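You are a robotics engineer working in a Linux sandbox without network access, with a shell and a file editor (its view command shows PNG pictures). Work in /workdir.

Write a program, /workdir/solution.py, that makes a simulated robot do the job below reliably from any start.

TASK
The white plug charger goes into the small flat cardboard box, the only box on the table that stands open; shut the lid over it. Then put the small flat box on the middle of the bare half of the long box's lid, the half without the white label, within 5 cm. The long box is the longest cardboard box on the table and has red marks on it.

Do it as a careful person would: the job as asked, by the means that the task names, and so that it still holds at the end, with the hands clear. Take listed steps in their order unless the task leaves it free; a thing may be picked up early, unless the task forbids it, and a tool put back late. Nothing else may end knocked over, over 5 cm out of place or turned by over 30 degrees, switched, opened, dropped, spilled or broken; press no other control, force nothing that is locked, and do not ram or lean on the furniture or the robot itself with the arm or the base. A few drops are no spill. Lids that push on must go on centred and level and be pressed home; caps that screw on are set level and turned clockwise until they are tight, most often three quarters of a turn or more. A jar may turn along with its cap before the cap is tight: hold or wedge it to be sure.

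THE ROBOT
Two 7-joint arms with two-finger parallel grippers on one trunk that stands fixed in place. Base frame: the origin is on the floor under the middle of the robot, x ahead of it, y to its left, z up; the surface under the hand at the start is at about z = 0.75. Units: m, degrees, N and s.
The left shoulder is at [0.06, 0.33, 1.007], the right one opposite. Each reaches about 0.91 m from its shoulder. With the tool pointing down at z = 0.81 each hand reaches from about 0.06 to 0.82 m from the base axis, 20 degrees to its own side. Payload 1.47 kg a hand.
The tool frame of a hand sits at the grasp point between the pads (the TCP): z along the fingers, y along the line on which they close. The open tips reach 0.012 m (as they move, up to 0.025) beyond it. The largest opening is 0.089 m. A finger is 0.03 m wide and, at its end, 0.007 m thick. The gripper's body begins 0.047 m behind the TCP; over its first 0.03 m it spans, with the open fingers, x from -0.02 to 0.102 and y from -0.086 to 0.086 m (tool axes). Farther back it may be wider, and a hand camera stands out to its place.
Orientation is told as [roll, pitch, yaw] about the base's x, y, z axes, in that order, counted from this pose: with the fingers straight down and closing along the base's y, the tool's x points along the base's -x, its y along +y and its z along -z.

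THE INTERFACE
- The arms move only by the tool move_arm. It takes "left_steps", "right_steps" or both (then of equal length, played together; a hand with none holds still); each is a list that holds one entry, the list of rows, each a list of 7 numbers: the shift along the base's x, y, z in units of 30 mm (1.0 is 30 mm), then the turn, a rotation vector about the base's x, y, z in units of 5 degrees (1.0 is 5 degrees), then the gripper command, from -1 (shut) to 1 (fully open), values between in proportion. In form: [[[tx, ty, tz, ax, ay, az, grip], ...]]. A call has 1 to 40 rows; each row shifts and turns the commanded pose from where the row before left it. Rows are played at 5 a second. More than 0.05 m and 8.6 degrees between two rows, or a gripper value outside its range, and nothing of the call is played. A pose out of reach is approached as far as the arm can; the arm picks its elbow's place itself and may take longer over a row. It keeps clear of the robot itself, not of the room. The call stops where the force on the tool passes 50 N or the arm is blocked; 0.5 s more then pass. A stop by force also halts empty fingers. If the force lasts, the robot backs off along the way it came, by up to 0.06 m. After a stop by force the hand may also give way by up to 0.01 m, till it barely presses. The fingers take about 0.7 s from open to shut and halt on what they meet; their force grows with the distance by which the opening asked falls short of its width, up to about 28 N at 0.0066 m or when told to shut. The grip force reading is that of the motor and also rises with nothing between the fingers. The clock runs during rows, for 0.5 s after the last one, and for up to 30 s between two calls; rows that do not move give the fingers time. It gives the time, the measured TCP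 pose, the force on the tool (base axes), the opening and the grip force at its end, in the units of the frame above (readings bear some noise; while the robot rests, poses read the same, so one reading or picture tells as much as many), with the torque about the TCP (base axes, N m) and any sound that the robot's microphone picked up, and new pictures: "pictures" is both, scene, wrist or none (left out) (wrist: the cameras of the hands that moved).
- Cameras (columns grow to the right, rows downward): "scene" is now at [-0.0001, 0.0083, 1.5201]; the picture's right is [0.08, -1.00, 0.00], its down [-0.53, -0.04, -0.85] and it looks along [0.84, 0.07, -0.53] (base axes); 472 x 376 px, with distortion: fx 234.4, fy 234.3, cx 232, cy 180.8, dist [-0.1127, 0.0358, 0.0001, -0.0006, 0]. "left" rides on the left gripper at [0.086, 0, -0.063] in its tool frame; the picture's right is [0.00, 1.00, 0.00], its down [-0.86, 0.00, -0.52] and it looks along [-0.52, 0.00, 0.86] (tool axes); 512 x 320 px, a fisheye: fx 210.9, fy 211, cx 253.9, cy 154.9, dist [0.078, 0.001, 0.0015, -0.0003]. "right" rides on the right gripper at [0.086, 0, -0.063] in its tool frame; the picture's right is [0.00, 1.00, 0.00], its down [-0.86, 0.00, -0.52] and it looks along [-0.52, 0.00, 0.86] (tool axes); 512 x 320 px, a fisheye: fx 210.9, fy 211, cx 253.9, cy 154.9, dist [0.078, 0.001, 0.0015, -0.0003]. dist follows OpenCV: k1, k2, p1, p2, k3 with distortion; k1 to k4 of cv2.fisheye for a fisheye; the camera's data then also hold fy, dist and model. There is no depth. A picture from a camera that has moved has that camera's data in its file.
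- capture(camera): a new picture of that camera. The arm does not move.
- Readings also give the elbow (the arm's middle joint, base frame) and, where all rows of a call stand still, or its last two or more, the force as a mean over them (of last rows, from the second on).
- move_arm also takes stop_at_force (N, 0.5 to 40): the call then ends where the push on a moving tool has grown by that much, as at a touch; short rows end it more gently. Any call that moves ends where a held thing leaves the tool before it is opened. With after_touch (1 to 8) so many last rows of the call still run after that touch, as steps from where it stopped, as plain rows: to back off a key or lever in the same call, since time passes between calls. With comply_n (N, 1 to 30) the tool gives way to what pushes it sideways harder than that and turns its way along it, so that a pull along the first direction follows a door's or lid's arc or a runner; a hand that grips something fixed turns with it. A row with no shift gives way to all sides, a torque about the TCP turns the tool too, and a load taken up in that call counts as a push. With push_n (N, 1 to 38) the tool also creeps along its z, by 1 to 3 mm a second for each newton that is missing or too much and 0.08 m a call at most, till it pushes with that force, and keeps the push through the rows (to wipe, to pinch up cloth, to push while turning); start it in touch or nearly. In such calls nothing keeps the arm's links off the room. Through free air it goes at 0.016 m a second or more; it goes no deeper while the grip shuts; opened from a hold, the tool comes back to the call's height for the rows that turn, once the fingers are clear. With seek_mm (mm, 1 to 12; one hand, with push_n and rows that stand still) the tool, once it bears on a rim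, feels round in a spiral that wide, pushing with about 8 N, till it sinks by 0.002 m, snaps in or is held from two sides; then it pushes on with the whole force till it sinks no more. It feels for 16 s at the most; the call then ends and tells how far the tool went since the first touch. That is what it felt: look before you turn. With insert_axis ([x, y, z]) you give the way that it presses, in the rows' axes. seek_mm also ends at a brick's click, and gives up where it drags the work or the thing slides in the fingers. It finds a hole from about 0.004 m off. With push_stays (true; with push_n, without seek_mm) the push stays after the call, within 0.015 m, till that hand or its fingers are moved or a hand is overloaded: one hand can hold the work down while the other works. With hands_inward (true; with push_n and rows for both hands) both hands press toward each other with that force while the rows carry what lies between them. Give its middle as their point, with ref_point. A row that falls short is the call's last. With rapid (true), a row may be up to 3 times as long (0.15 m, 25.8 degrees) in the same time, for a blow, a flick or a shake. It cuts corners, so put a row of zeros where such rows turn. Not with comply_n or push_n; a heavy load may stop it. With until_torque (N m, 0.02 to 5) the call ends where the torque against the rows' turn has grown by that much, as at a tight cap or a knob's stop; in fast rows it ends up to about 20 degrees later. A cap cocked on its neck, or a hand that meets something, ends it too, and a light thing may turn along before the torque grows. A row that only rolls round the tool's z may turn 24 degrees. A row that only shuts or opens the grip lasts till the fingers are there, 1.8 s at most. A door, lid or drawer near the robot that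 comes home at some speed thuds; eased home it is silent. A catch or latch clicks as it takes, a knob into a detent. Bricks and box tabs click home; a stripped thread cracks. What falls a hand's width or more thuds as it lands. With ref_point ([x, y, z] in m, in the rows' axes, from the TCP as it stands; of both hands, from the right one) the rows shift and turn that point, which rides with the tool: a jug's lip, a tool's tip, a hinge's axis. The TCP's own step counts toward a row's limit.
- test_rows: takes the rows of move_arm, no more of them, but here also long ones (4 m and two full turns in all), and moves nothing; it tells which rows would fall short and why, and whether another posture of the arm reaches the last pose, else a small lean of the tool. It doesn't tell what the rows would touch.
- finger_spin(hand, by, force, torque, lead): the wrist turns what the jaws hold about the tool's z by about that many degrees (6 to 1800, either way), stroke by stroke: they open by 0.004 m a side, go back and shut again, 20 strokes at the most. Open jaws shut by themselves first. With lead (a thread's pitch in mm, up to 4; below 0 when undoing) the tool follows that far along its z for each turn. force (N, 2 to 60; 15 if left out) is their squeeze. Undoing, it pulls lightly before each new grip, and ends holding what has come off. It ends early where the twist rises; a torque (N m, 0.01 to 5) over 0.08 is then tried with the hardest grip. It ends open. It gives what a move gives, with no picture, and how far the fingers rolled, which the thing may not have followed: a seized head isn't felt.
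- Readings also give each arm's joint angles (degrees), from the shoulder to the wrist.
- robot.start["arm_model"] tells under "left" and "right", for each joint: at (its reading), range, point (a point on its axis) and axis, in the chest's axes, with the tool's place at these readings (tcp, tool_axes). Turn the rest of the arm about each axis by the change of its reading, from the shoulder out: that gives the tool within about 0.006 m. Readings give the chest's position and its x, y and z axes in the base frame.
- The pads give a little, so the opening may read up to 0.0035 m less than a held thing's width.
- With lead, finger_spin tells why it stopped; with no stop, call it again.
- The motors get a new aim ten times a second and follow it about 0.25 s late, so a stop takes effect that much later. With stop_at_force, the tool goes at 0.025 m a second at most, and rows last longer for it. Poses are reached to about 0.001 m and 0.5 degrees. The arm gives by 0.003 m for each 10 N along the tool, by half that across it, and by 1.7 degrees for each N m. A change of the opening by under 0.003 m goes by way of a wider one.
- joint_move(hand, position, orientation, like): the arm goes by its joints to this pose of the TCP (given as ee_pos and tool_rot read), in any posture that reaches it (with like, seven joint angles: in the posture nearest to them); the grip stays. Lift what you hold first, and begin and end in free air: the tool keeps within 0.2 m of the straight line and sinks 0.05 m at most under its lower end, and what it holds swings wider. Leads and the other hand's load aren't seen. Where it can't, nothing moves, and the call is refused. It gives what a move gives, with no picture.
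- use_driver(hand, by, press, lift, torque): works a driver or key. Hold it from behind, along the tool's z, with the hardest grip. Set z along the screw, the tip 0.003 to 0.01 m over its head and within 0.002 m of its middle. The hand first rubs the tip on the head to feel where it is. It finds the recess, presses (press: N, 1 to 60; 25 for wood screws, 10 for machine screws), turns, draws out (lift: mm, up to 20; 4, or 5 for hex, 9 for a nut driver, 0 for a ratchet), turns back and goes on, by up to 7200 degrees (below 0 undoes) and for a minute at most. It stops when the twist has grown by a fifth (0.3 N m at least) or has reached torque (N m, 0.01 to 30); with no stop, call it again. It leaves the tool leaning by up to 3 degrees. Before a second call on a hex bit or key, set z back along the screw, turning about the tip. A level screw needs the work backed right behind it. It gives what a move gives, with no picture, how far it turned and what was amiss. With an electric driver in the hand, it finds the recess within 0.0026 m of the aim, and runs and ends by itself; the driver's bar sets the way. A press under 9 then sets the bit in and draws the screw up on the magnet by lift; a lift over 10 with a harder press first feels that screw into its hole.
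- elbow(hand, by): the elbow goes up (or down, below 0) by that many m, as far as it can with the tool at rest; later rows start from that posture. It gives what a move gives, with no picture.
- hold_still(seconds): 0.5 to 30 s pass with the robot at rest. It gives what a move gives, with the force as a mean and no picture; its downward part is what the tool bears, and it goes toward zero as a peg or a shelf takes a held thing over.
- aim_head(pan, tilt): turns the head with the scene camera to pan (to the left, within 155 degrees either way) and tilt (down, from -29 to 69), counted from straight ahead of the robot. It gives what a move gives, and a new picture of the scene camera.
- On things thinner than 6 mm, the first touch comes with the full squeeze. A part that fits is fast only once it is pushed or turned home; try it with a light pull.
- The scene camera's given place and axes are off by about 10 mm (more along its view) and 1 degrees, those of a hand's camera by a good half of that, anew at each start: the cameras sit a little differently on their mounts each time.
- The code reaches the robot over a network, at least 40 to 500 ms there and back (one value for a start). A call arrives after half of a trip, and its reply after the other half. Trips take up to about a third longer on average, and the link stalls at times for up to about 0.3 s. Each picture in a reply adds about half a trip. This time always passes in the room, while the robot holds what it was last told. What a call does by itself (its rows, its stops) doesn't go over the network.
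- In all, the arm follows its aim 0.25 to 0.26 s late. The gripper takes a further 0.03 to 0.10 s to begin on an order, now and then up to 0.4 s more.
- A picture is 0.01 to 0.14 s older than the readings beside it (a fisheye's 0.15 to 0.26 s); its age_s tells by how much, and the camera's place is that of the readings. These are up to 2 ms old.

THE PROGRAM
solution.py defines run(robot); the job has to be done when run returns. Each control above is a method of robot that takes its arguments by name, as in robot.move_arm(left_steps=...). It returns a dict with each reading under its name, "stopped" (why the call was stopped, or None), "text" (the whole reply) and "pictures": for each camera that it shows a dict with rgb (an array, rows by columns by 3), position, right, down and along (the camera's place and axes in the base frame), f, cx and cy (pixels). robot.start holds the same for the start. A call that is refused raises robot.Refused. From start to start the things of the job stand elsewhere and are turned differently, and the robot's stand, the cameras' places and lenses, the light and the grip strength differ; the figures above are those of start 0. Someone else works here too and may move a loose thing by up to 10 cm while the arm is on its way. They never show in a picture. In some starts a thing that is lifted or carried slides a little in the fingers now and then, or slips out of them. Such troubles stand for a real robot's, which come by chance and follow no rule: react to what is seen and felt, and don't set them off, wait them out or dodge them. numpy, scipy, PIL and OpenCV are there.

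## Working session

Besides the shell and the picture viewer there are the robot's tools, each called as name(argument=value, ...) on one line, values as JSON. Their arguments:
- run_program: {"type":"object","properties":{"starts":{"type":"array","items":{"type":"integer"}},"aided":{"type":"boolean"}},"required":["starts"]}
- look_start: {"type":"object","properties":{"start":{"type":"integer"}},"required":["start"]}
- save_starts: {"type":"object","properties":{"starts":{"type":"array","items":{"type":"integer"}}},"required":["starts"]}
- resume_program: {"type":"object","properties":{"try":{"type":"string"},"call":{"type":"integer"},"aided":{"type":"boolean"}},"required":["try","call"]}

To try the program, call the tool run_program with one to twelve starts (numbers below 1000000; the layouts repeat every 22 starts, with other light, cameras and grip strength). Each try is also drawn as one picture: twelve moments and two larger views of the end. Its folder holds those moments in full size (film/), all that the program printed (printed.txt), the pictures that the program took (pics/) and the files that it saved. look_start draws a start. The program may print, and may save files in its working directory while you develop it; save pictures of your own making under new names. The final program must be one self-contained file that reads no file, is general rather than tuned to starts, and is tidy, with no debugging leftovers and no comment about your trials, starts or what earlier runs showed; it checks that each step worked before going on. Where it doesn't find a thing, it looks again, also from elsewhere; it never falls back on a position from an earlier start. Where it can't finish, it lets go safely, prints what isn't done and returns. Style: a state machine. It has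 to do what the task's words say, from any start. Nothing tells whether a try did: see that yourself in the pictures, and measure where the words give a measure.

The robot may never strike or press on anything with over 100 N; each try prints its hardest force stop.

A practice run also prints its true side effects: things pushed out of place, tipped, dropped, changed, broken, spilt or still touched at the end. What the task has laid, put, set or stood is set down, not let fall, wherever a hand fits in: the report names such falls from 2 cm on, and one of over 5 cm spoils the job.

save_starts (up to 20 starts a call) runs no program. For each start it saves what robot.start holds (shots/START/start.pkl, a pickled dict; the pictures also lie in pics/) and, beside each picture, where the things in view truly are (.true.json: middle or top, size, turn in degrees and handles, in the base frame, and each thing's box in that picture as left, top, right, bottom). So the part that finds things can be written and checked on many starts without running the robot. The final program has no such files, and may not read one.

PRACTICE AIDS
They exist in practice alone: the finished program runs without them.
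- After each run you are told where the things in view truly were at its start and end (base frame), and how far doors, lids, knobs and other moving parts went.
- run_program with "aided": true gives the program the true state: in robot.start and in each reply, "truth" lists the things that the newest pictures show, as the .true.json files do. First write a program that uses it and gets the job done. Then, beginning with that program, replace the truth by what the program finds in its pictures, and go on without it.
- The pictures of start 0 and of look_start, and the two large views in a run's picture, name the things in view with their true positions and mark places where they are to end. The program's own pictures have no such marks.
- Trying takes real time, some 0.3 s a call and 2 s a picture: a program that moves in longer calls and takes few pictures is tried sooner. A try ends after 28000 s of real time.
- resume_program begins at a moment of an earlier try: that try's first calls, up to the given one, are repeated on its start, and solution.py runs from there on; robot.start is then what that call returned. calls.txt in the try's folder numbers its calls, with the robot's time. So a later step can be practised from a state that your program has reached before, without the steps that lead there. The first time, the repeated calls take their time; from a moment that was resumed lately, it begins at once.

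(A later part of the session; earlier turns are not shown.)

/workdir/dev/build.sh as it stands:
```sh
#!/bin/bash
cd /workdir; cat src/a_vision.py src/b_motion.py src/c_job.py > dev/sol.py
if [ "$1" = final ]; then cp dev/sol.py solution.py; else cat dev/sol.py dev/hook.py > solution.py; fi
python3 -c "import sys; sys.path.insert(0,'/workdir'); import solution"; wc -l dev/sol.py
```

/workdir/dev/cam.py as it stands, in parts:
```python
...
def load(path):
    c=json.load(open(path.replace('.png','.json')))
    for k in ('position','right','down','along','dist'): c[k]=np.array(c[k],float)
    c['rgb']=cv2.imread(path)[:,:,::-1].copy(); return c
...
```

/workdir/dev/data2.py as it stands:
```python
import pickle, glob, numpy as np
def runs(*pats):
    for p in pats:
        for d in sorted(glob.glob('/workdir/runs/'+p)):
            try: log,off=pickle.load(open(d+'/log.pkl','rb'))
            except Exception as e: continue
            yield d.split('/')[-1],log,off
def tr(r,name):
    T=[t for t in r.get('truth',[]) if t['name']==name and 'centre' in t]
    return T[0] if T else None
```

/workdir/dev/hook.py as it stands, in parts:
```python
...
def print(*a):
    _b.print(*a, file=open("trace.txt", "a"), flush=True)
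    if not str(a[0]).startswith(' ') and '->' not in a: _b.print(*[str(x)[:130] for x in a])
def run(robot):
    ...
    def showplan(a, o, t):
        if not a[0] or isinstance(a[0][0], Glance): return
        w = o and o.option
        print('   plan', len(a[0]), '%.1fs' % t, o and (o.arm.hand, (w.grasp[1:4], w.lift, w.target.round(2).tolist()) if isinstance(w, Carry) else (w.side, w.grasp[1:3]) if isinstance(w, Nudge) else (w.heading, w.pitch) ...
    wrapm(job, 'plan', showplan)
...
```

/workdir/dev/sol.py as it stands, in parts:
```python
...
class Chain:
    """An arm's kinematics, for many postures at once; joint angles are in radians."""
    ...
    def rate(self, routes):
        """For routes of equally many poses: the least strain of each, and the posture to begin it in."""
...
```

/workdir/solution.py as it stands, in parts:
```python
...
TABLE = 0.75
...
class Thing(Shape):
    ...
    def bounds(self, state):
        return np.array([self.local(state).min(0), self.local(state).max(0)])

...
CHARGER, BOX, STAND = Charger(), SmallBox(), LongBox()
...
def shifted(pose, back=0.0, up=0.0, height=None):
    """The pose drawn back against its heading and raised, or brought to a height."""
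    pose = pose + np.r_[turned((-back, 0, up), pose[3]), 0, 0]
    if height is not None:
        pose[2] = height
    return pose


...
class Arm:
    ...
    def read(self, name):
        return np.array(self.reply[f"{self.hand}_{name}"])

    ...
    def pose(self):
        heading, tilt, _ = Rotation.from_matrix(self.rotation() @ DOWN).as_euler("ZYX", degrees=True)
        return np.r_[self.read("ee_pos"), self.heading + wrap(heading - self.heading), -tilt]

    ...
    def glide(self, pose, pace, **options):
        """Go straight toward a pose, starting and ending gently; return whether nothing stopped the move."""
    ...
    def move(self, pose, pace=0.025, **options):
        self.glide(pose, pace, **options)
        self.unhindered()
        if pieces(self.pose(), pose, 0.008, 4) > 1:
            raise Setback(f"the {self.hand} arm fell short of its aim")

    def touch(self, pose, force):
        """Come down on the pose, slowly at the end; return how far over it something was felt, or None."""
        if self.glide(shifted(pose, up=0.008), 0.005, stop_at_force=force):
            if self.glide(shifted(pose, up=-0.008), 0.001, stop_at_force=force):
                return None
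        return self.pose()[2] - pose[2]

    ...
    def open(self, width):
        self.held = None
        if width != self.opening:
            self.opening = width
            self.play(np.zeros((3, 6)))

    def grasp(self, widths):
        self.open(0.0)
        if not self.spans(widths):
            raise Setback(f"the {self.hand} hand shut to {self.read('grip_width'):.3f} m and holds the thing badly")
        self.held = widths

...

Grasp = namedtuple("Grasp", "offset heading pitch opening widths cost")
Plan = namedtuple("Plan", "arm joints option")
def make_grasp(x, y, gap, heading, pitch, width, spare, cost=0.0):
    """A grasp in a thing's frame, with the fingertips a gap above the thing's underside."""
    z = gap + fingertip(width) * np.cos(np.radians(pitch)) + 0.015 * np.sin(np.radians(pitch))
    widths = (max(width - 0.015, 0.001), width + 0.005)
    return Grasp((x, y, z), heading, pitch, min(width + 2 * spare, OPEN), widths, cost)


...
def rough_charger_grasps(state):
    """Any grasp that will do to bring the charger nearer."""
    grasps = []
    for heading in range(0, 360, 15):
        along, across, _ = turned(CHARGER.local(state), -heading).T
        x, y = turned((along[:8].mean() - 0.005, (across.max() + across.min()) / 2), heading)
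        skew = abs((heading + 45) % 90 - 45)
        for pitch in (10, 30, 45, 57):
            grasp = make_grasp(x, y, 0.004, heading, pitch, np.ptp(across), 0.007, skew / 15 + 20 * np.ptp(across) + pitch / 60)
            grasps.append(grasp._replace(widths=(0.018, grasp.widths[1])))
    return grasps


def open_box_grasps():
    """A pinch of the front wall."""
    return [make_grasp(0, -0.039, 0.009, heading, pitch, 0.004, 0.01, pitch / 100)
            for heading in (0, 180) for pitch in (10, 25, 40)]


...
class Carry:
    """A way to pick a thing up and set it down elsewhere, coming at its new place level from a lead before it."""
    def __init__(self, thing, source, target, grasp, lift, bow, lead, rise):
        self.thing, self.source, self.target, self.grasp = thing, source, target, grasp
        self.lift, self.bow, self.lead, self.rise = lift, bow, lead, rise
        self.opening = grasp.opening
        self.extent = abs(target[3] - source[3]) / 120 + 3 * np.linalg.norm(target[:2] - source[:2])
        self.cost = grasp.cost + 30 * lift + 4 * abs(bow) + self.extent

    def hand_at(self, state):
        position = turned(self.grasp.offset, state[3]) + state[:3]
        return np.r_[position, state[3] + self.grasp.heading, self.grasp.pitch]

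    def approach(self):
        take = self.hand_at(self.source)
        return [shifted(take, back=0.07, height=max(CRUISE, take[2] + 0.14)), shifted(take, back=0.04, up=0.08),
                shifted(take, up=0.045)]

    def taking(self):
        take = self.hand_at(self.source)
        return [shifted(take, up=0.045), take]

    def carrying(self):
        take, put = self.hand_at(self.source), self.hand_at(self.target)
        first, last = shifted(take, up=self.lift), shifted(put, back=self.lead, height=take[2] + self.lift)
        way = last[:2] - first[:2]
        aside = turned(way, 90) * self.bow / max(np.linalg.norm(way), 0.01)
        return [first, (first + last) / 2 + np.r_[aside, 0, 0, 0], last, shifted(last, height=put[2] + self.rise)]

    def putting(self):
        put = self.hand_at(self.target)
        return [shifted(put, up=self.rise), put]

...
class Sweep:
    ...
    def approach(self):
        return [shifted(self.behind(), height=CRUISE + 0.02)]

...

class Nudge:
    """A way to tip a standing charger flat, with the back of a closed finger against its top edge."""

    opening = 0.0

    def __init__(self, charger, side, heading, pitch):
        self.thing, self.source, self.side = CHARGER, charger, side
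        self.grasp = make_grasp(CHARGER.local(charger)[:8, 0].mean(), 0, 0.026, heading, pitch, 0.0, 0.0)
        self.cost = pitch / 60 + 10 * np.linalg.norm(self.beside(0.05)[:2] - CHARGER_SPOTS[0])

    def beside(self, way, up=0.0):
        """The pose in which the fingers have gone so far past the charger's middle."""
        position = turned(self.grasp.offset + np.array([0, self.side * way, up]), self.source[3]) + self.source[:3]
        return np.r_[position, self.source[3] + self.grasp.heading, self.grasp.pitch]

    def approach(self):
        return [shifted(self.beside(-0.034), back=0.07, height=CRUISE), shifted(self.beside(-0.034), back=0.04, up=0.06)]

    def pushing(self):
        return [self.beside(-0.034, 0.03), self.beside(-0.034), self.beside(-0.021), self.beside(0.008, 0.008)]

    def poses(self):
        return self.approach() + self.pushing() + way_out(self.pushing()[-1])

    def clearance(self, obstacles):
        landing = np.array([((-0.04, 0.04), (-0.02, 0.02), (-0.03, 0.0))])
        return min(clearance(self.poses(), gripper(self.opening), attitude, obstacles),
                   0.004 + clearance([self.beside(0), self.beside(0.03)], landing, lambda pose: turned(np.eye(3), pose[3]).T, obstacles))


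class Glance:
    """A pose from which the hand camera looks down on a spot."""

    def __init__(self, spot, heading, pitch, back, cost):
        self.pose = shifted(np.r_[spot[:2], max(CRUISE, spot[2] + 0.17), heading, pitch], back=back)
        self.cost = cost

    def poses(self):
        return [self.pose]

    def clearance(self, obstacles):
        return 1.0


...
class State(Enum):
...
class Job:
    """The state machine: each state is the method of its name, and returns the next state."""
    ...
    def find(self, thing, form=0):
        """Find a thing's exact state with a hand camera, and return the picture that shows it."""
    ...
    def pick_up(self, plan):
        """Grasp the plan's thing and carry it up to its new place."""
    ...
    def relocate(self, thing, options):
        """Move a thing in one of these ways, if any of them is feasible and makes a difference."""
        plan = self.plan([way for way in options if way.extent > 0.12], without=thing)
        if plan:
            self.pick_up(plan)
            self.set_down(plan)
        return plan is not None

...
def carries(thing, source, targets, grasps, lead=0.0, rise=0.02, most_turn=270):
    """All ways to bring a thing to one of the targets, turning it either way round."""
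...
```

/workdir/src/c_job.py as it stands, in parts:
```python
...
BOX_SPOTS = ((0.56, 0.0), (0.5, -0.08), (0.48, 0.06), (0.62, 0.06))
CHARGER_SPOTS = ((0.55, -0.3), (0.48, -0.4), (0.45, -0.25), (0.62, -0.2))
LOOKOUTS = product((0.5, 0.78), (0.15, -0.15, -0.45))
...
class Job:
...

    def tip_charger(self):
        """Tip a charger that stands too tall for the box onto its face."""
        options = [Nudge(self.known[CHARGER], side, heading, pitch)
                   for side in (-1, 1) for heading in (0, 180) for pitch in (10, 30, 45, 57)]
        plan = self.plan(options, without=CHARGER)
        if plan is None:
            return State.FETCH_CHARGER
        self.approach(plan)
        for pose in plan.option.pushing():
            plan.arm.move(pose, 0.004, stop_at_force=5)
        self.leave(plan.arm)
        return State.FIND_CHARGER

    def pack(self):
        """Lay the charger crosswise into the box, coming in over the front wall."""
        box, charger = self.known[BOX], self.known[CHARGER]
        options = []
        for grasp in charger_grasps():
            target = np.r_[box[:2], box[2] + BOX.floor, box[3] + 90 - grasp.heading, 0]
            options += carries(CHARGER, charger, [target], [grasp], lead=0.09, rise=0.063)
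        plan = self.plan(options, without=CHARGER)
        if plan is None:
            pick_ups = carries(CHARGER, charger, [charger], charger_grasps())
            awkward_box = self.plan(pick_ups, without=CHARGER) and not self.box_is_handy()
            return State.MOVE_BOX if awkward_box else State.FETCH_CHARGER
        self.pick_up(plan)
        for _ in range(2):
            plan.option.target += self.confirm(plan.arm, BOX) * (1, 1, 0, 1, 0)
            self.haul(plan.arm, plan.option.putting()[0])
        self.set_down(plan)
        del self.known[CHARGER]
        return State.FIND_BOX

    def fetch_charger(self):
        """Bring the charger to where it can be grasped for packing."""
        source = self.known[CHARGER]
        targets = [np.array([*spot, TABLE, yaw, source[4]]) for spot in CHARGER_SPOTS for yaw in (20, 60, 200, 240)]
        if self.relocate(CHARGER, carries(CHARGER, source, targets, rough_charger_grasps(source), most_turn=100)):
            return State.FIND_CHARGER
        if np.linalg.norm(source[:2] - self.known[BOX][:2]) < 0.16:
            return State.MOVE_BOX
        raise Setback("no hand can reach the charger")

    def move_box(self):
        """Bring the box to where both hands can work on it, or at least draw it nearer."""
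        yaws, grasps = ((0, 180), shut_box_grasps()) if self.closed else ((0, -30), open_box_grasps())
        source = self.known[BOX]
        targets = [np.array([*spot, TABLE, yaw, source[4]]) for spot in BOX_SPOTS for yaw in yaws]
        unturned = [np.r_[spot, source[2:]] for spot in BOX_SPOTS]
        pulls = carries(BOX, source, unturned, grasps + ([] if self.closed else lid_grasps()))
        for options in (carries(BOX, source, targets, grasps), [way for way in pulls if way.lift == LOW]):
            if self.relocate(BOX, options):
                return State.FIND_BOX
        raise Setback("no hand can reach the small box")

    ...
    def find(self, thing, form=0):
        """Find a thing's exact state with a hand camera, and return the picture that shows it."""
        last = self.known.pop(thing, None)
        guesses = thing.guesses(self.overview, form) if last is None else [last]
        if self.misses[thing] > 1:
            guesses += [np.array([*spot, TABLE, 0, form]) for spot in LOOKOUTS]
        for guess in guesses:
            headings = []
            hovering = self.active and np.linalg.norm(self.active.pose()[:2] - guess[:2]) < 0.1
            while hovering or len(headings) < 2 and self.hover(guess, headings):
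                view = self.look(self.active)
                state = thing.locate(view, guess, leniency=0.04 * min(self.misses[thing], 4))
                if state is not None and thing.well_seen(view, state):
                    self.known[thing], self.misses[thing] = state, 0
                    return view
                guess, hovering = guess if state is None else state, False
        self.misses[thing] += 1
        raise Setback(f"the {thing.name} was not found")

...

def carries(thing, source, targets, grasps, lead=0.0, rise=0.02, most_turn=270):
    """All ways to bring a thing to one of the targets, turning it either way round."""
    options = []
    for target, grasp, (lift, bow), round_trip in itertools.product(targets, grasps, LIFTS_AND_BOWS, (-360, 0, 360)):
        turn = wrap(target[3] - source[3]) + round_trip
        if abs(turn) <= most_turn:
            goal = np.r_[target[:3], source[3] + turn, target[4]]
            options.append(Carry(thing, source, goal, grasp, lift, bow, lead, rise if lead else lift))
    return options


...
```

```bash
cd /workdir && cut -c1-170 runs/017_start10/trace.txt; grep -n "charger" runs/011_start10/trace.txt | sed -n 5,7p; python3 - <<'E'
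import sys; sys.path.insert(0,'/workdir/dev')
from data2 import *
for name,log,off in runs('011_start10'):
    for n,_,kw,r in log[15:32]:
        c=tr(r,'plug charger')
        if c: print(n,c)
E
```

```text
SURVEY -> FIND_BOX call 1 t 57 cpu 0.1
   see 3 small box [  0.524  -0.203 269.569  94.22 ] err 1.4 0.7 -0.4 sh 0.96
FIND_BOX -> FIND_CHARGER call 3 t 64 cpu 3.4
   see 6 charger [ 0.829 -0.226 26.876  0.   ] err -0.1 2.1 0.9 sh 1.00
FIND_CHARGER -> PACK call 6 t 73 cpu 2.9
   plan 288 1.9s ('right', ((0, 40, 0.047), 0.1, [0.52, -0.2, 0.75, -0.43, 0.0]), [-9.0, 25.0, 15.0, 101.0, 28.0, 20.0, -48.0])
   see 8 charger [ 0.828 -0.225 28.297  0.   ] err -1.3 2.6 2.3 sh 1.00
   see 11 charger [ 0.828 -0.227 27.306  0.   ] err -1.1 1.1 1.3 sh 1.00
   see 13 charger [ 0.828 -0.228 26.869  0.   ] err -0.9 0.3 0.9 sh 0.97
   grasp 16 0.0358 24.6
   see 21 small box [  0.523  -0.203 270.114  95.294] err 0.0 0.9 0.1 sh 0.87
   see 23 small box [  0.522  -0.204 269.924  95.336] err -1.4 0.0 -0.1 sh 0.59
   call 26 move_arm stopped in row 7 (right hand): FORCE 
   touch 26 0.006068887763277631 [-0.1  0.3  0. ]
PACK -> FIND_BOX call 29 t 134 cpu 10.6
   see 30 small box [  0.523  -0.202 270.076  94.331] err 0.2 1.6 0.1 sh 0.96
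FIND_BOX -> SHUT call 30 t 135 cpu 0.3
   plan 36 0.6s ('right', (90, 0), [13.0, 18.0, -0.0, 91.0, 0.0, 70.0, 13.0])
   see 34 small box [  0.524  -0.204 270.302  93.469] err 0.7 0.2 0.3 sh 0.67
   call 44 move_arm stopped in row 13 (right hand): FORCE ['heard: click']
   touch 44 -0.0004983660699470205 [-0.7  0.6  0.7]
SHUT -> FIND_BOX call 46 t 182 cpu 6.8
   see 47 small box [  0.523  -0.202 270.703  -0.003] err 0.2 2.1 0.7 sh 0.79
FIND_BOX -> FIND_STAND call 47 t 184 cpu 5.6
   see 50 long box [  0.948   0.157 355.473   0.   ] err 2.5 0.0 0.5 sh 0.88
FIND_STAND -> STACK call 50 t 202 cpu 9.3
   plan 768 1.5s ('left', ((0, 38, 0.089), 0.02, [0.89, 0.16, 0.83, 355.47, 0.0]), [-5.0, 31.0, 51.0, 102.0, 11.0, 33.0, -61.0])
   see 52 small box [  0.525  -0.205 270.017  -0.003] err 2.0 -1.3 0.0 sh 0.86
   see 54 small box [  0.524  -0.205 270.278  -0.003] err 1.2 -0.5 0.3 sh 0.73
   see 56 small box [  0.524  -0.204 270.273  -0.003] err 0.7 0.3 0.3 sh 0.78
   grasp 59 0.0817 24.8
   call 67 move_arm stopped in row 14 (left hand): FORCE 
   touch 67 0.0006970633965853734 [-0.8  0.3  1.3]
STACK -> CHECK call 70 t 267 cpu 15.7
   stray 0.0018027756377321368
CHECK -> DONE call 72 t 271 cpu 0.1
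The job is done.
15:   see 30 charger None  sh 0.21
16:   see 32 charger None  sh 0.26
17:   see 35 charger None  sh 0.22
16 {'name': 'plug charger', 'centre': [0.804, -0.285, 0.762], 'size': [0.062, 0.036, 0.024], 'yaw': 57.0, 'tilt': 0, 'foot_top_z': [0.75, 0.774]}
17 {'name': 'plug charger', 'centre': [0.804, -0.285, 0.762], 'size': [0.062, 0.036, 0.024], 'yaw': 57.0, 'tilt': 0, 'foot_top_z': [0.75, 0.774]}
18 {'name': 'plug charger', 'centre': [0.803, -0.284, 0.762], 'size': [0.062, 0.036, 0.024], 'yaw': 58.0, 'tilt': 0, 'foot_top_z': [0.75, 0.774]}
19 {'name': 'plug charger', 'centre': [0.878, -0.312, 0.768], 'size': [0.062, 0.036, 0.024], 'yaw': -7.0, 'tilt': 90, 'foot_top_z': [0.75, 0.786]}
20 {'name': 'plug charger', 'centre': [0.878, -0.312, 0.768], 'size': [0.062, 0.036, 0.024], 'yaw': -7.0, 'tilt': 90, 'foot_top_z': [0.75, 0.786]}
21 {'name': 'plug charger', 'centre': [0.878, -0.312, 0.768], 'size': [0.062, 0.036, 0.024], 'yaw': -7.0, 'tilt': 90, 'foot_top_z': [0.75, 0.786]}
22 {'name': 'plug charger', 'centre': [0.878, -0.312, 0.768], 'size': [0.062, 0.036, 0.024], 'yaw': -7.0, 'tilt': 90, 'foot_top_z': [0.75, 0.786]}
23 {'name': 'plug charger', 'centre': [0.878, -0.312, 0.768], 'size': [0.062, 0.036, 0.024], 'yaw': -7.0, 'tilt': 90, 'foot_top_z': [0.75, 0.786]}
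24 {'name': 'plug charger', 'centre': [0.878, -0.312, 0.768], 'size': [0.062, 0.036, 0.024], 'yaw': -7.0, 'tilt': 90, 'foot_top_z': [0.75, 0.786]}
25 {'name': 'plug charger', 'centre': [0.878, -0.312, 0.768], 'size': [0.062, 0.036, 0.024], 'yaw': -7.0, 'tilt': 90, 'foot_top_z': [0.75, 0.786]}
26 {'name': 'plug charger', 'centre': [0.878, -0.312, 0.768], 'size': [0.062, 0.036, 0.024], 'yaw': -7.0, 'tilt': 90, 'foot_top_z': [0.75, 0.786]}
27 {'name': 'plug charger', 'centre': [0.878, -0.312, 0.768], 'size': [0.062, 0.036, 0.024], 'yaw': -7.0, 'tilt': 90, 'foot_top_z': [0.75, 0.786]}
28 {'name': 'plug charger', 'centre': [0.878, -0.312, 0.768], 'size': [0.062, 0.036, 0.024], 'yaw': -7.0, 'tilt': 90, 'foot_top_z': [0.75, 0.786]}
29 {'name': 'plug charger', 'centre': [0.878, -0.312, 0.768], 'size': [0.062, 0.036, 0.024], 'yaw': -7.0, 'tilt': 90, 'foot_top_z': [0.75, 0.786]}
30 {'name': 'plug charger', 'centre': [0.878, -0.312, 0.768], 'size': [0.062, 0.036, 0.024], 'yaw': -7.0, 'tilt': 90, 'foot_top_z': [0.75, 0.786]}
31 {'name': 'plug charger', 'centre': [0.878, -0.312, 0.768], 'size': [0.062, 0.036, 0.024], 'yaw': -7.0, 'tilt': 90, 'foot_top_z': [0.75, 0.786]}
32 {'name': 'plug charger', 'centre': [0.878, -0.312, 0.768], 'size': [0.062, 0.036, 0.024], 'yaw': -7.0, 'tilt': 90, 'foot_top_z': [0.75, 0.786]}
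```

```bash
cd /workdir && cat > dev/stand.py <<'E'
_survey = Job.survey
def _prelude(self):
    if self.visits[State.SURVEY] == 1:
        _survey(self); self.find(BOX, 95); self.find(CHARGER)
        c = self.known[CHARGER]
        opts = []
        for hd in HEADS:
            w = 0.062 if hd % 180 else 0.037
            g = make_grasp(-0.0007 if hd % 180 else -0.012, 0, 0.006, hd, -15, w, 0.01)
            for turn in range(-180, 180, 30):
              for spot in ((0.62,-0.3),(0.7,-0.3),(0.55,-0.35)):
                way = Carry(CHARGER, c, np.r_[spot, TABLE, c[3] + turn, 0], g, 0.06, 0, 0, 0.06)
                way.putting = (lambda way: lambda: [way.hand_at(way.target) + (0, 0, 0.06, 0, 80), way.hand_at(way.target) + (0, 0, 0.01, 0, 80)])(way)
                way.poses = (lambda way: lambda: way.approach() + way.taking() + way.carrying() + way.putting() + [shifted(way.putting()[0], back=0.05, up=0.05)])(way)
                opts.append(way)
        plan = self.plan(opts, without=CHARGER)
        self.pick_up(plan); arm = plan.arm
        up, low = plan.option.putting()
        arm.move(up, 0.01); arm.glide(shifted(low, up=-0.03), 0.002, stop_at_force=3); arm.open(plan.option.opening)
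        arm.move(shifted(arm.pose(), back=0.05, up=0.03)); arm.move(shifted(arm.pose(), height=1.0))
    return _survey(self)
Job.survey = _prelude
Job.shut = lambda self: State.GIVE_UP
E
dev/build.sh; (echo "HEADS=(90,270)"; cat dev/stand.py) >> solution.py; grep -h "see.*charger" runs/01[23]*/trace.txt | awk '{print $5,$6,$7}' | awk 'NR%4==1' | head -30
```

```text
1249 dev/sol.py
0.804 -0.283 57.397
0.823 -0.277 35.231
0.836 -0.271 19.79
0.836 -0.273 19.366
0.739 -0.284 31.322
0.836 -0.345 135.976
0.836 -0.345 136.156
0.726 -0.1 180.243
0.571 -0.284 113.459
0.599 -0.203 109.756
0.632 -0.155 107.264
0.728 -0.068 79.77
0.508 -0.354 205.997
0.508 -0.349 205.081
0.509 -0.353 204.842
0.602 -0.33 13.235
0.839 -0.344 136.479
0.707 -0.26 125.486
0.762 -0.248 97.617
0.619 -0.199 60.598
0.602 -0.33 14.593
0.526 -0.104 48.157
0.526 -0.105 48.331
0.702 -0.464 330.926
0.468 -0.4 55.256
0.466 -0.392 57.353
0.803 -0.285 57.335
```

run_program(starts=[45,49], aided=true)

```text
start 45: the program crashed; ended at 24 s after 7 calls; force stops 0; side effects: none; picture: runs/018_start45/film.png
truly, at the start (base frame, m): plug charger middle [0.725, -0.1, 0.762], turned 180.0 degrees; small flat box top [0.544, 0.089, 0.753], turned 4.0 degrees; small flat box lid middle [0.541, 0.131, 0.828], turned to 95.0 degrees (shut 0.0, open 170.0); small flat box middle [0.544, 0.089, 0.767], turned 4.0 degrees; bare front half of the long box lid top [0.881, 0.163, 0.831], turned -95.0 degrees; free end of the full spare tape roll middle [0.424, 0.54, 0.984], turned to 0.0 degrees (shut -10.0, open 178.0); full spare tape roll middle [0.41, 0.6, 0.984], turned -90.0 degrees; twelve volt two amp adapter box lid middle [0.2, 0.614, 1.008], turned to -0.0 degrees (shut 0.0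, open 170.0); twelve volt two amp adapter box middle [0.2, 0.61, 0.984], turned -87.0 degrees; packing tape roll middle [0.75, -0.434, 0.774], turned -90.0 degrees
truly, at the end (base frame, m): plug charger middle [0.725, -0.1, 0.762], turned 180.0 degrees; small flat box top [0.544, 0.089, 0.753], turned 4.0 degrees; small flat box lid middle [0.541, 0.131, 0.828], turned to 95.0 degrees (shut 0.0, open 170.0); small flat box middle [0.544, 0.089, 0.767], turned 4.0 degrees; bare front half of the long box lid top [0.881, 0.163, 0.831], turned -95.0 degrees; gashed adapter box lid middle [0.936, -0.101, 0.798], turned to -0.0 degrees (shut 0.0, open 170.0); gashed adapter box middle [0.936, -0.105, 0.774], turned -92.0 degrees; twelve volt four amp power adapter middle [0.939, -0.107, 0.768], turned 1.0 degrees; free end of the full spare tape roll middle [0.424, 0.54, 0.984], turned to 0.0 degrees (shut -10.0, open 178.0); flat adapter box lid middle [0.937, 0.016, 0.798], turned to -0.0 degrees (shut 0.0, open 170.0); free end of the packing tape roll middle [0.731, -0.375, 0.774], turned to 0.0 degrees (shut -10.0, open 178.0); flat adapter box middle [0.937, 0.012, 0.774], turned -92.0 degrees; full spare tape roll middle [0.41, 0.6, 0.984], turned -90.0 degrees; packing tape roll middle [0.75, -0.434, 0.774], turned -90.0 degrees; long box lid middle [0.946, 0.154, 0.829], turned to -0.0 degrees (shut 0.0, open 170.0); twelve volt two amp adapter box lid middle [0.2, 0.614, 1.008], turned to -0.0 degrees (shut 0.0, open 170.0)
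truly, parts that move: small flat box lid turns from 0 (shut) to 170 (open) degrees: 95 at the start, 95 to 95 on the way, 95 at the end; free end of the full spare tape roll turns from -10 (shut) to 178 (open) degrees: 0 at the start, 0 to 0 on the way, 0 at the end; twelve volt two amp adapter box lid turns from 0 (shut) to 170 (open) degrees: -0 at the start, -0 to -0 on the way, -0 at the end; gashed adapter box lid turns from 0 (shut) to 170 (open) degrees: -0 at the start, -0 to -0 on the way, -0 at the end; flat adapter box lid turns from 0 (shut) to 170 (open) degrees: -0 at the start, -0 to -0 on the way, -0 at the end; free end of the packing tape roll turns from -10 (shut) to 178 (open) degrees: 0 at the start, 0 to 0 on the way, 0 at the end; long box lid turns from 0 (shut) to 170 (open) degrees: -0 at the start, -0 to -0 on the way, -0 at the end
Traceback (most recent call last):
  File "solution.py", line 1300, in run
    _run(robot)
    ~~~~^^^^^^^
  File "solution.py", line 1294, in run
    try: job.run()
         ~~~~~~~^^
  File "solution.py", line 956, in run
    state = self.step(state)
  File "solution.py", line 964, in step
    return getattr(self, state.name.lower())()
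           ~~~~~~~~~~~~~~~~~~~~~~~~~~~~~~~~~^^
  File "solution.py", line 1273, in f
    t = _tm.process_time(); o = g(*a, **k); show(a, o, _tm.process_time() - t); return o
                                ~^^^^^^^^^
  File "solution.py", line 1318, in _prelude
    self.pick_up(plan); arm = plan.arm
    ~~~~~~~~~~~~^^^^^^
  File "solution.py", line 1183, in pick_up
    arm, way = plan.arm, plan.option
               ^^^^^^^^
AttributeError: 'NoneType' object has no attribute 'arm'

start 49: the program crashed; ended at 21 s after 7 calls; force stops 0; side effects: none; picture: runs/018_start49/film.png
truly, at the start (base frame, m): plug charger middle [0.708, -0.26, 0.762], turned 124.0 degrees; small flat box top [0.541, -0.142, 0.753], turned 178.0 degrees; small flat box lid middle [0.539, -0.185, 0.828], turned to 95.0 degrees (shut 0.0, open 170.0); small flat box middle [0.541, -0.142, 0.767], turned 178.0 degrees; bare front half of the long box lid top [0.881, 0.163, 0.831], turned -95.0 degrees
truly, at the end (base frame, m): plug charger middle [0.708, -0.26, 0.762], turned 124.0 degrees; small flat box top [0.541, -0.142, 0.753], turned 178.0 degrees; small flat box lid middle [0.539, -0.185, 0.828], turned to 95.0 degrees (shut 0.0, open 170.0); small flat box middle [0.541, -0.142, 0.767], turned 178.0 degrees; bare front half of the long box lid top [0.881, 0.163, 0.831], turned -95.0 degrees; free end of the packing tape roll middle [0.731, -0.309, 0.774], turned to 0.0 degrees (shut -10.0, open 178.0); packing tape roll middle [0.75, -0.368, 0.774], turned -90.0 degrees; gashed adapter box lid middle [0.936, -0.101, 0.798], turned to -0.0 degrees (shut 0.0, open 170.0); gashed adapter box middle [0.935, -0.105, 0.774], turned -92.0 degrees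; flat adapter box lid middle [0.937, 0.016, 0.798], turned to -0.0 degrees (shut 0.0, open 170.0); flat adapter box middle [0.937, 0.012, 0.774], turned -92.0 degrees
truly, parts that move: small flat box lid turns from 0 (shut) to 170 (open) degrees: 95 at the start, 95 to 95 on the way, 95 at the end; free end of the full spare tape roll turns from -10 (shut) to 178 (open) degrees: 0 at the start, 0 to 0 on the way, 0 at the end; free end of the packing tape roll turns from -10 (shut) to 178 (open) degrees: 0 at the start, 0 to 0 on the way, 0 at the end; gashed adapter box lid turns from 0 (shut) to 170 (open) degrees: -0 at the start, -0 to -0 on the way, -0 at the end; flat adapter box lid turns from 0 (shut) to 170 (open) degrees: -0 at the start, -0 to -0 on the way, -0 at the end
Traceback (most recent call last):
  File "solution.py", line 1300, in run
    _run(robot)
    ~~~~^^^^^^^
  File "solution.py", line 1294, in run
    try: job.run()
         ~~~~~~~^^
  File "solution.py", line 956, in run
    state = self.step(state)
  File "solution.py", line 964, in step
    return getattr(self, state.name.lower())()
           ~~~~~~~~~~~~~~~~~~~~~~~~~~~~~~~~~^^
  File "solution.py", line 1273, in f
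    t = _tm.process_time(); o = g(*a, **k); show(a, o, _tm.process_time() - t); return o
                                ~^^^^^^^^^
  File "solution.py", line 1318, in _prelude
    self.pick_up(plan); arm = plan.arm
    ~~~~~~~~~~~~^^^^^^
  File "solution.py", line 1183, in pick_up
    arm, way = plan.arm, plan.option
               ^^^^^^^^
AttributeError: 'NoneType' object has no attribute 'arm'
```

```bash
cd /workdir && cat > /tmp/p.py <<'E'
import sys,pickle; sys.path.insert(0,'/workdir/dev')
from sol import *
st=pickle.load(open('/workdir/shots/0/start.pkl','rb'))
ch=Chain(st,'right')
for x in (0.45,0.55,0.65,0.75,0.85):
  for hd in (0,60,120,180):
    P=np.array([[[x,-0.3,0.78,hd,p]] for p in range(-20,81,10)],float)
    print(x,hd,[int(p[0,4]) for p,s in zip(P,ch.rate(P)[0]) if np.isfinite(s)])
E
OMP_NUM_THREADS=1 python3 /tmp/p.py
```

```text
0.45 0 [-20, -10, 0, 10, 20]
0.45 60 [-20, -10, 0, 10, 20, 30, 40, 50, 60, 70, 80]
0.45 120 [-20, -10, 0, 10, 20, 30, 40, 50, 60, 70, 80]
0.45 180 [-20, -10, 0, 10, 20, 30, 40, 50, 60, 70, 80]
0.55 0 [-20, -10, 0, 10, 20, 30, 40, 50, 60, 70]
0.55 60 [-20, -10, 0, 10, 20, 30, 40, 50, 60, 70, 80]
0.55 120 [-20, -10, 0, 10, 20, 30, 40, 50, 60, 70, 80]
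0.55 180 [-20, -10, 0, 10, 20, 30, 40, 50]
0.65 0 [-20, -10, 0, 10, 20, 30, 40, 50, 60, 70, 80]
0.65 60 [-20, -10, 0, 10, 20, 30, 40, 50, 60, 70, 80]
0.65 120 [-20, -10, 0, 10, 20, 30, 40, 50]
0.65 180 [-20, -10, 0, 10, 20]
0.75 0 [0, 10, 20, 30, 40, 50, 60, 70, 80]
0.75 60 [-10, 0, 10, 20, 30, 40, 50, 60, 70, 80]
0.75 120 [-20, -10, 0, 10]
0.75 180 [-20, -10, 0]
0.85 0 [20, 30, 40, 50, 60, 70, 80]
0.85 60 [50, 60]
0.85 120 []
0.85 180 [-20]
```

```bash
cd /workdir && cat > dev/stand.py <<'E'
_survey = Job.survey
def _prelude(self):
    if self.visits[State.SURVEY] == 1:
        _survey(self); self.find(BOX, 95); self.find(CHARGER)
        c = self.known[CHARGER]
        self.relocate(CHARGER, carries(CHARGER, c, [np.r_[0.6, -0.33, TABLE, y + 30 - HEADS[0], 0] for y in (0, 180)], rough_charger_grasps(c)))
        self.find(CHARGER); c = self.known[CHARGER]
        opts = []
        for hd in HEADS:
            w = 0.062 if hd % 180 else 0.037
            g = make_grasp(-0.0007 if hd % 180 else -0.012, 0, 0.012, hd, -10, w, 0.01)
            way = Carry(CHARGER, c, c.copy(), g, 0.06, 0, 0, 0.06)
            way.clearance = lambda o: 1.0
            opts.append(way)
        plan = self.plan(opts, without=CHARGER)
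        self.pick_up(plan); arm = plan.arm
        low = plan.option.putting()[1] + (0, 0, 0, 0, 80)
        arm.move(shifted(low, up=0.06), 0.01); arm.glide(shifted(low, up=-0.03), 0.002, stop_at_force=3); arm.open(plan.option.opening)
        arm.move(shifted(arm.pose(), back=0.05, up=0.03)); arm.move(shifted(arm.pose(), height=1.0))
    return _survey(self)
Job.survey = _prelude
Job.shut = lambda self: State.GIVE_UP
E
dev/build.sh; (echo "HEADS=(90,270)"; cat dev/stand.py) >> solution.py
```

```text
1249 dev/sol.py
```

run_program(starts=[45], aided=true)

```text
start 45: the program ran to its end; ended at 463 s after 208 calls; force stops 0; side effects: none; picture: runs/019_start45/film.png
truly, at the start (base frame, m): plug charger middle [0.725, -0.1, 0.762], turned 180.0 degrees; small flat box top [0.544, 0.089, 0.753], turned 4.0 degrees; small flat box lid middle [0.541, 0.131, 0.828], turned to 95.0 degrees (shut 0.0, open 170.0); small flat box middle [0.544, 0.089, 0.767], turned 4.0 degrees; bare front half of the long box lid top [0.881, 0.163, 0.831], turned -95.0 degrees; free end of the full spare tape roll middle [0.424, 0.54, 0.984], turned to 0.0 degrees (shut -10.0, open 178.0); full spare tape roll middle [0.41, 0.6, 0.984], turned -90.0 degrees; twelve volt two amp adapter box lid middle [0.2, 0.614, 1.008], turned to -0.0 degrees (shut 0.0, open 170.0); twelve volt two amp adapter box middle [0.2, 0.61, 0.984], turned -87.0 degrees; packing tape roll middle [0.75, -0.434, 0.774], turned -90.0 degrees
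truly, at the end (base frame, m): plug charger middle [0.582, -0.342, 0.768], turned 128.0 degrees; small flat box top [0.544, 0.089, 0.753], turned 4.0 degrees; small flat box lid middle [0.541, 0.131, 0.828], turned to 95.0 degrees (shut 0.0, open 170.0); small flat box middle [0.544, 0.089, 0.767], turned 4.0 degrees; bare front half of the long box lid top [0.881, 0.163, 0.831], turned -95.0 degrees; free end of the packing tape roll middle [0.731, -0.375, 0.774], turned to 0.0 degrees (shut -10.0, open 178.0); packing tape roll middle [0.75, -0.434, 0.774], turned -90.0 degrees; free end of the full spare tape roll middle [0.424, 0.54, 0.984], turned to 0.0 degrees (shut -10.0, open 178.0); full spare tape roll middle [0.41, 0.6, 0.984], turned -90.0 degrees; twelve volt two amp adapter box lid middle [0.2, 0.614, 1.008], turned to -0.0 degrees (shut 0.0, open 170.0); twelve volt two amp adapter box middle [0.2, 0.61, 0.984], turned -87.0 degrees
truly, parts that move: small flat box lid turns from 0 (shut) to 170 (open) degrees: 95 at the start, 95 to 95 on the way, 95 at the end; free end of the full spare tape roll turns from -10 (shut) to 178 (open) degrees: 0 at the start, 0 to 0 on the way, 0 at the end; twelve volt two amp adapter box lid turns from 0 (shut) to 170 (open) degrees: -0 at the start, -0 to -0 on the way, -0 at the end; gashed adapter box lid turns from 0 (shut) to 170 (open) degrees: -0 at the start, -0 to -0 on the way, -0 at the end; flat adapter box lid turns from 0 (shut) to 170 (open) degrees: -0 at the start, -0 to -0 on the way, -0 at the end; free end of the packing tape roll turns from -10 (shut) to 178 (open) degrees: 0 at the start, 0 to 0 on the way, 0 at the end; long box lid turns from 0 (shut) to 170 (open) degrees: -0 at the start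, -0 to -0 on the way, -0 at the end
Not done: the charger is not in the small box; the lid is not shut; the small box is not on the long box.
```

```bash
cd /workdir && cut -c1-170 runs/019_start45/trace.txt
```

```text
   see 5 small box [ 0.542  0.092  4.659 94.03 ] err -2.0 2.7 0.7 sh 0.93
   see 7 charger [  0.724  -0.097 180.2     0.   ] err -1.3 2.7 0.2 sh 1.00
   plan 4608 0.8s ('right', ((180, 10, np.float64(0.051000000000000004)), 0.02, [0.6, -0.33, 0.75, 120.0, 0.0]), [7.0, 28.0, 20.0, 84.0, -16.0, 61.0, 31.0])
   see 9 charger [  0.725  -0.096 179.589   0.   ] err -0.3 3.7 -0.4 sh 0.99
   see 12 charger [  0.724  -0.098 180.147   0.   ] err -0.8 1.7 0.1 sh 1.00
   see 14 charger [  0.724  -0.099 180.4     0.   ] err -0.6 1.0 0.4 sh 0.98
   grasp 17 0.0359 27.5
   call 23 move_arm stopped in row 14 (right hand): FORCE 
   touch 23 -0.0014170077681704418 [ 0.  -0.3  0.8]
   see 27 charger [  0.602  -0.327 120.73    0.   ] err 2.4 2.6 0.7 sh 0.99
   plan 2 0.1s ('right', ((270, -10, 0.082), 0.06, [0.6, -0.33, 0.75, 120.73, 0.0]), [-1.0, 10.0, -0.0, 105.0, -6.0, 74.0, -30.0])
   see 30 charger [  0.597  -0.327 121.289   0.   ] err -3.3 3.2 1.3 sh 1.00
   see 33 charger [  0.598  -0.328 120.638   0.   ] err -2.1 1.6 0.6 sh 0.73
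   see 35 charger [  0.599  -0.328 119.365   0.   ] err -0.7 2.1 -0.6 sh 0.54
   grasp 38 0.0619 28.0
   call 44 move_arm stopped in row 32 (right hand): FORCE 
SURVEY -> FIND_BOX call 49 t 112 cpu 15.5
   see 52 small box [ 0.542  0.091  4.604 94.089] err -1.7 2.1 0.6 sh 0.94
FIND_BOX -> FIND_CHARGER call 52 t 117 cpu 4.7
   see 54 charger [  0.613  -0.318 122.27    1.   ] err -0.7 2.8 1.3 sh 1.00
FIND_CHARGER -> TIP_CHARGER call 54 t 124 cpu 3.1
   plan 16 0.2s ('right', (1, (0, 10)), [-10.0, 39.0, 6.0, 62.0, 4.0, 85.0, -128.0])
   see 56 charger [  0.61   -0.324 121.918   1.   ] err -3.5 -3.2 0.9 sh 0.96
   see 59 charger [  0.612  -0.323 121.474   1.   ] err -1.9 -1.8 0.5 sh 0.89
TIP_CHARGER -> FIND_CHARGER call 65 t 152 cpu 2.1
   see 66 charger [  0.598  -0.33  121.346   1.   ] err -3.2 -1.8 1.3 sh 1.00
FIND_CHARGER -> TIP_CHARGER call 66 t 152 cpu 2.1
   plan 16 0.2s ('right', (1, (0, 10)), [-11.0, 35.0, 6.0, 69.0, 5.0, 82.0, -129.0])
   see 69 charger [  0.597  -0.331 121.938   1.   ] err -3.7 -2.6 1.9 sh 0.94
   see 72 charger [  0.599  -0.33  121.042   1.   ] err -2.0 -1.7 1.0 sh 0.86
TIP_CHARGER -> FIND_CHARGER call 78 t 181 cpu 3.3
   see 79 charger [  0.582  -0.339 119.33    1.   ] err -2.9 -2.6 0.3 sh 0.96
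FIND_CHARGER -> TIP_CHARGER call 79 t 182 cpu 2.9
   plan 16 0.3s ('right', (1, (0, 10)), [-13.0, 31.0, 6.0, 76.0, 5.0, 80.0, -129.0])
   see 82 charger [  0.582  -0.339 120.086   1.   ] err -3.4 -3.2 1.1 sh 1.00
   see 85 charger [  0.584  -0.338 119.576   1.   ] err -1.5 -2.1 0.6 sh 0.89
TIP_CHARGER -> FIND_CHARGER call 91 t 211 cpu 3.2
   see 92 charger [  0.568  -0.346 117.126   1.   ] err -3.3 -2.5 1.1 sh 1.00
FIND_CHARGER -> TIP_CHARGER call 92 t 212 cpu 2.1
   plan 16 0.1s ('right', (-1, (0, 10)), [-19.0, 16.0, 5.0, 97.0, 6.0, 74.0, -133.0])
   see 95 charger [  0.567  -0.347 117.33    1.   ] err -4.2 -2.5 1.3 sh 0.99
   see 98 charger [  0.568  -0.346 117.252   1.   ] err -3.1 -1.8 1.3 sh 0.97
TIP_CHARGER -> FIND_CHARGER call 104 t 238 cpu 0.8
   see 105 charger [  0.573  -0.344 119.999   1.   ] err -3.1 -1.5 1.0 sh 0.96
FIND_CHARGER -> TIP_CHARGER call 105 t 239 cpu 0.2
   plan 16 0.3s ('right', (-1, (0, 10)), [-18.0, 18.0, 5.0, 94.0, 6.0, 75.0, -135.0])
   see 108 charger [  0.572  -0.344 120.547   1.   ] err -4.0 -1.7 1.5 sh 1.00
   see 111 charger [  0.573  -0.343 120.366   1.   ] err -2.5 -1.2 1.4 sh 0.99
TIP_CHARGER -> FIND_CHARGER call 117 t 263 cpu 1.2
   see 118 charger [  0.591  -0.334 129.264   1.   ] err -3.2 -1.4 1.3 sh 1.00
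FIND_CHARGER -> TIP_CHARGER call 118 t 264 cpu 2.1
   plan 16 0.1s ('right', (1, (0, 10)), [-11.0, 36.0, 6.0, 68.0, 4.0, 84.0, -136.0])
   see 121 charger [  0.591  -0.336 129.769   1.   ] err -2.9 -3.1 1.8 sh 0.93
   see 124 charger [  0.593  -0.335 128.514   1.   ] err -1.4 -1.5 0.5 sh 0.85
TIP_CHARGER -> FIND_CHARGER call 130 t 291 cpu 2.1
   see 131 charger [  0.577  -0.347 128.599   1.   ] err -2.4 -2.6 1.6 sh 1.00
FIND_CHARGER -> TIP_CHARGER call 131 t 292 cpu 4.2
   plan 16 0.3s ('right', (-1, (0, 10)), [-17.0, 22.0, 5.0, 88.0, 4.0, 78.0, -142.0])
   see 134 charger [  0.576  -0.347 128.585   1.   ] err -3.1 -3.0 1.6 sh 0.99
   see 137 charger [  0.577  -0.346 128.371   1.   ] err -2.0 -2.0 1.4 sh 0.96
TIP_CHARGER -> FIND_CHARGER call 143 t 321 cpu 1.2
   see 144 charger [  0.584  -0.342 130.118   1.   ] err -2.4 -2.6 1.1 sh 0.94
FIND_CHARGER -> TIP_CHARGER call 144 t 322 cpu 0.1
   plan 16 0.1s ('right', (-1, (0, 10)), [-17.0, 24.0, 5.0, 86.0, 4.0, 79.0, -143.0])
   see 147 charger [  0.583  -0.342 130.967   1.   ] err -3.2 -3.2 2.0 sh 1.00
   see 150 charger [  0.584  -0.341 130.542   1.   ] err -2.2 -2.3 1.5 sh 0.95
TIP_CHARGER -> FIND_CHARGER call 156 t 346 cpu 0.6
   see 157 charger [  0.591  -0.334 136.13    1.   ] err -3.0 -2.6 1.1 sh 1.00
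FIND_CHARGER -> TIP_CHARGER call 157 t 347 cpu 0.2
   plan 16 0.2s ('right', (1, (0, 10)), [-9.0, 38.0, 6.0, 64.0, 3.0, 86.0, -141.0])
   see 160 charger [  0.591  -0.335 136.434   1.   ] err -3.0 -3.9 1.4 sh 0.97
   see 163 charger [  0.592  -0.333 135.592   1.   ] err -1.6 -2.1 0.6 sh 0.84
TIP_CHARGER -> FIND_CHARGER call 169 t 373 cpu 3.2
   see 170 charger [  0.574  -0.35  130.663   1.   ] err -2.2 -2.8 1.7 sh 1.00
FIND_CHARGER -> TIP_CHARGER call 170 t 374 cpu 2.9
   plan 16 0.3s ('right', (-1, (0, 10)), [-18.0, 22.0, 5.0, 88.0, 4.0, 78.0, -144.0])
   see 173 charger [  0.572  -0.35  130.578   1.   ] err -3.6 -2.5 1.6 sh 0.99
   see 176 charger [  0.573  -0.349 130.26    1.   ] err -2.6 -1.6 1.3 sh 0.97
TIP_CHARGER -> FIND_CHARGER call 182 t 400 cpu 1.1
   see 183 charger [  0.582  -0.343 134.863   1.   ] err -3.2 -2.7 0.9 sh 1.00
FIND_CHARGER -> TIP_CHARGER call 183 t 402 cpu 0.2
   plan 16 0.2s ('right', (-1, (180, 10)), [5.0, -7.0, -1.0, 128.0, -10.0, 53.0, 55.0])
   see 186 charger [  0.587  -0.338 135.134   1.   ] err 1.8 2.4 1.1 sh 0.96
   see 189 charger [  0.586  -0.339 134.812   1.   ] err 0.6 1.4 0.8 sh 0.89
TIP_CHARGER -> FIND_CHARGER call 195 t 431 cpu 2.7
   see 196 charger [  0.596  -0.329 132.756   1.   ] err 2.8 2.0 1.8 sh 1.00
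FIND_CHARGER -> TIP_CHARGER call 196 t 432 cpu 2.2
   plan 16 0.1s ('right', (1, (0, 10)), [-9.0, 38.0, 6.0, 64.0, 3.0, 86.0, -138.0])
   see 199 charger [  0.59   -0.335 133.129   1.   ] err -2.6 -3.8 2.1 sh 0.93
   see 202 charger [  0.592  -0.333 132.172   1.   ] err -1.0 -2.1 1.2 sh 0.89
TIP_CHARGER -> FIND_CHARGER call 208 t 463 cpu 2.8
Not done: the charger is not in the small box; the lid is not shut; the small box is not on the long box.
```

```bash
cd /workdir && python3 - <<'E'
s=open('src/b_motion.py').read()
def rep(a,b):
    global s
    assert s.count(a)==1,a
    s=s.replace(a,b)
rep(s[s.index("class Nudge:"):s.index("class Glance:")],"")
rep('''Grasp = namedtuple("Grasp", "offset heading pitch opening widths cost")''','''Grasp = namedtuple("Grasp", "offset heading pitch opening widths cost tilt", defaults=(0,))''')
rep('''def open_box_grasps():''','''def turning_grasps(state):
    """Grasps of a standing charger that tilt it on the way, so far that it settles flat."""
    left, right = CHARGER.bounds(state)[:, 0]
    return [make_grasp((left + right) / 2, 0, 0.004, heading, pitch, right - left, 0.008)._replace(tilt=tilt)
            for heading in (90, 270) for pitch, tilt in ((55, -60), (0, 60))]


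def open_box_grasps():''')
rep("        for pitch in (10, 30, 45, 57):\n","        for pitch in (10, 30, 45):\n")
rep('''        self.extent = abs(target[3] - source[3]) / 120 + 3''','''        self.extent = (abs(target[3] - source[3]) + abs(grasp.tilt)) / 120 + 3''')
rep('''        take, put = self.hand_at(self.source), self.hand_at(self.target)
''','''        take, put = self.taking()[-1], self.putting()[-1]
''')
rep('''        put = self.hand_at(self.target)
        return''','''        put = self.hand_at(self.target) + (0, 0, 0, 0, self.grasp.tilt)
        return''')
rep("if self.glide(shifted(pose, up=-0.008), 0.001","if self.glide(shifted(pose, up=-0.012), 0.001")
open('src/b_motion.py','w').write(s)

s=open('src/c_job.py').read()
s=s.replace("TIP_CHARGER","TURN_CHARGER")
rep(s[s.index("    def tip_charger(self):"):s.index("    def pack(self):")],'''    def turn_charger(self):
        """Lay a charger flat that stands too tall for the box."""
        source = self.known[CHARGER]
        targets = [np.r_[source[:4], CHARGER.FLAT]] + places(CHARGER_SPOTS, range(0, 360, 45), CHARGER.FLAT)
        laid_flat = self.relocate(CHARGER, carries(CHARGER, source, targets, turning_grasps(source), most_turn=100))
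        return State.FIND_CHARGER if laid_flat else State.FETCH_CHARGER

''')
rep('''        targets = [np.array([*spot, TABLE, yaw, source[4]]) for spot in CHARGER_SPOTS for yaw in (20, 60, 200, 240)]
''','''        targets = places(CHARGER_SPOTS, (20, 60, 200, 240), source[4])
''')
rep('''        targets = [np.array([*spot, TABLE, yaw, source[4]]) for spot in BOX_SPOTS for yaw in yaws]
        unturned = [np.r_[spot, source[2:]] for spot in BOX_SPOTS]
''','''        targets, unturned = places(BOX_SPOTS, yaws, source[4]), places(BOX_SPOTS, [source[3]], source[4])
''')
rep('''[np.array([*spot, TABLE, 0, form]) for spot in LOOKOUTS]''','''places(LOOKOUTS, [0], form)''')
rep('''def carries(thing''','''def places(spots, yaws, form):
    """States on the table."""
    return [np.array([*spot, TABLE, yaw, form]) for spot in spots for yaw in yaws]


def carries(thing''')
open('src/c_job.py','w').write(s)
s=open('dev/hook.py').read()
rep(" else (w.side, w.grasp[1:3]) if isinstance(w, Nudge)","")
open('dev/hook.py','w').write(s)
E
dev/build.sh; (echo "HEADS=(90,270)"; cat dev/stand.py) >> solution.py
```

```text
1224 dev/sol.py
```

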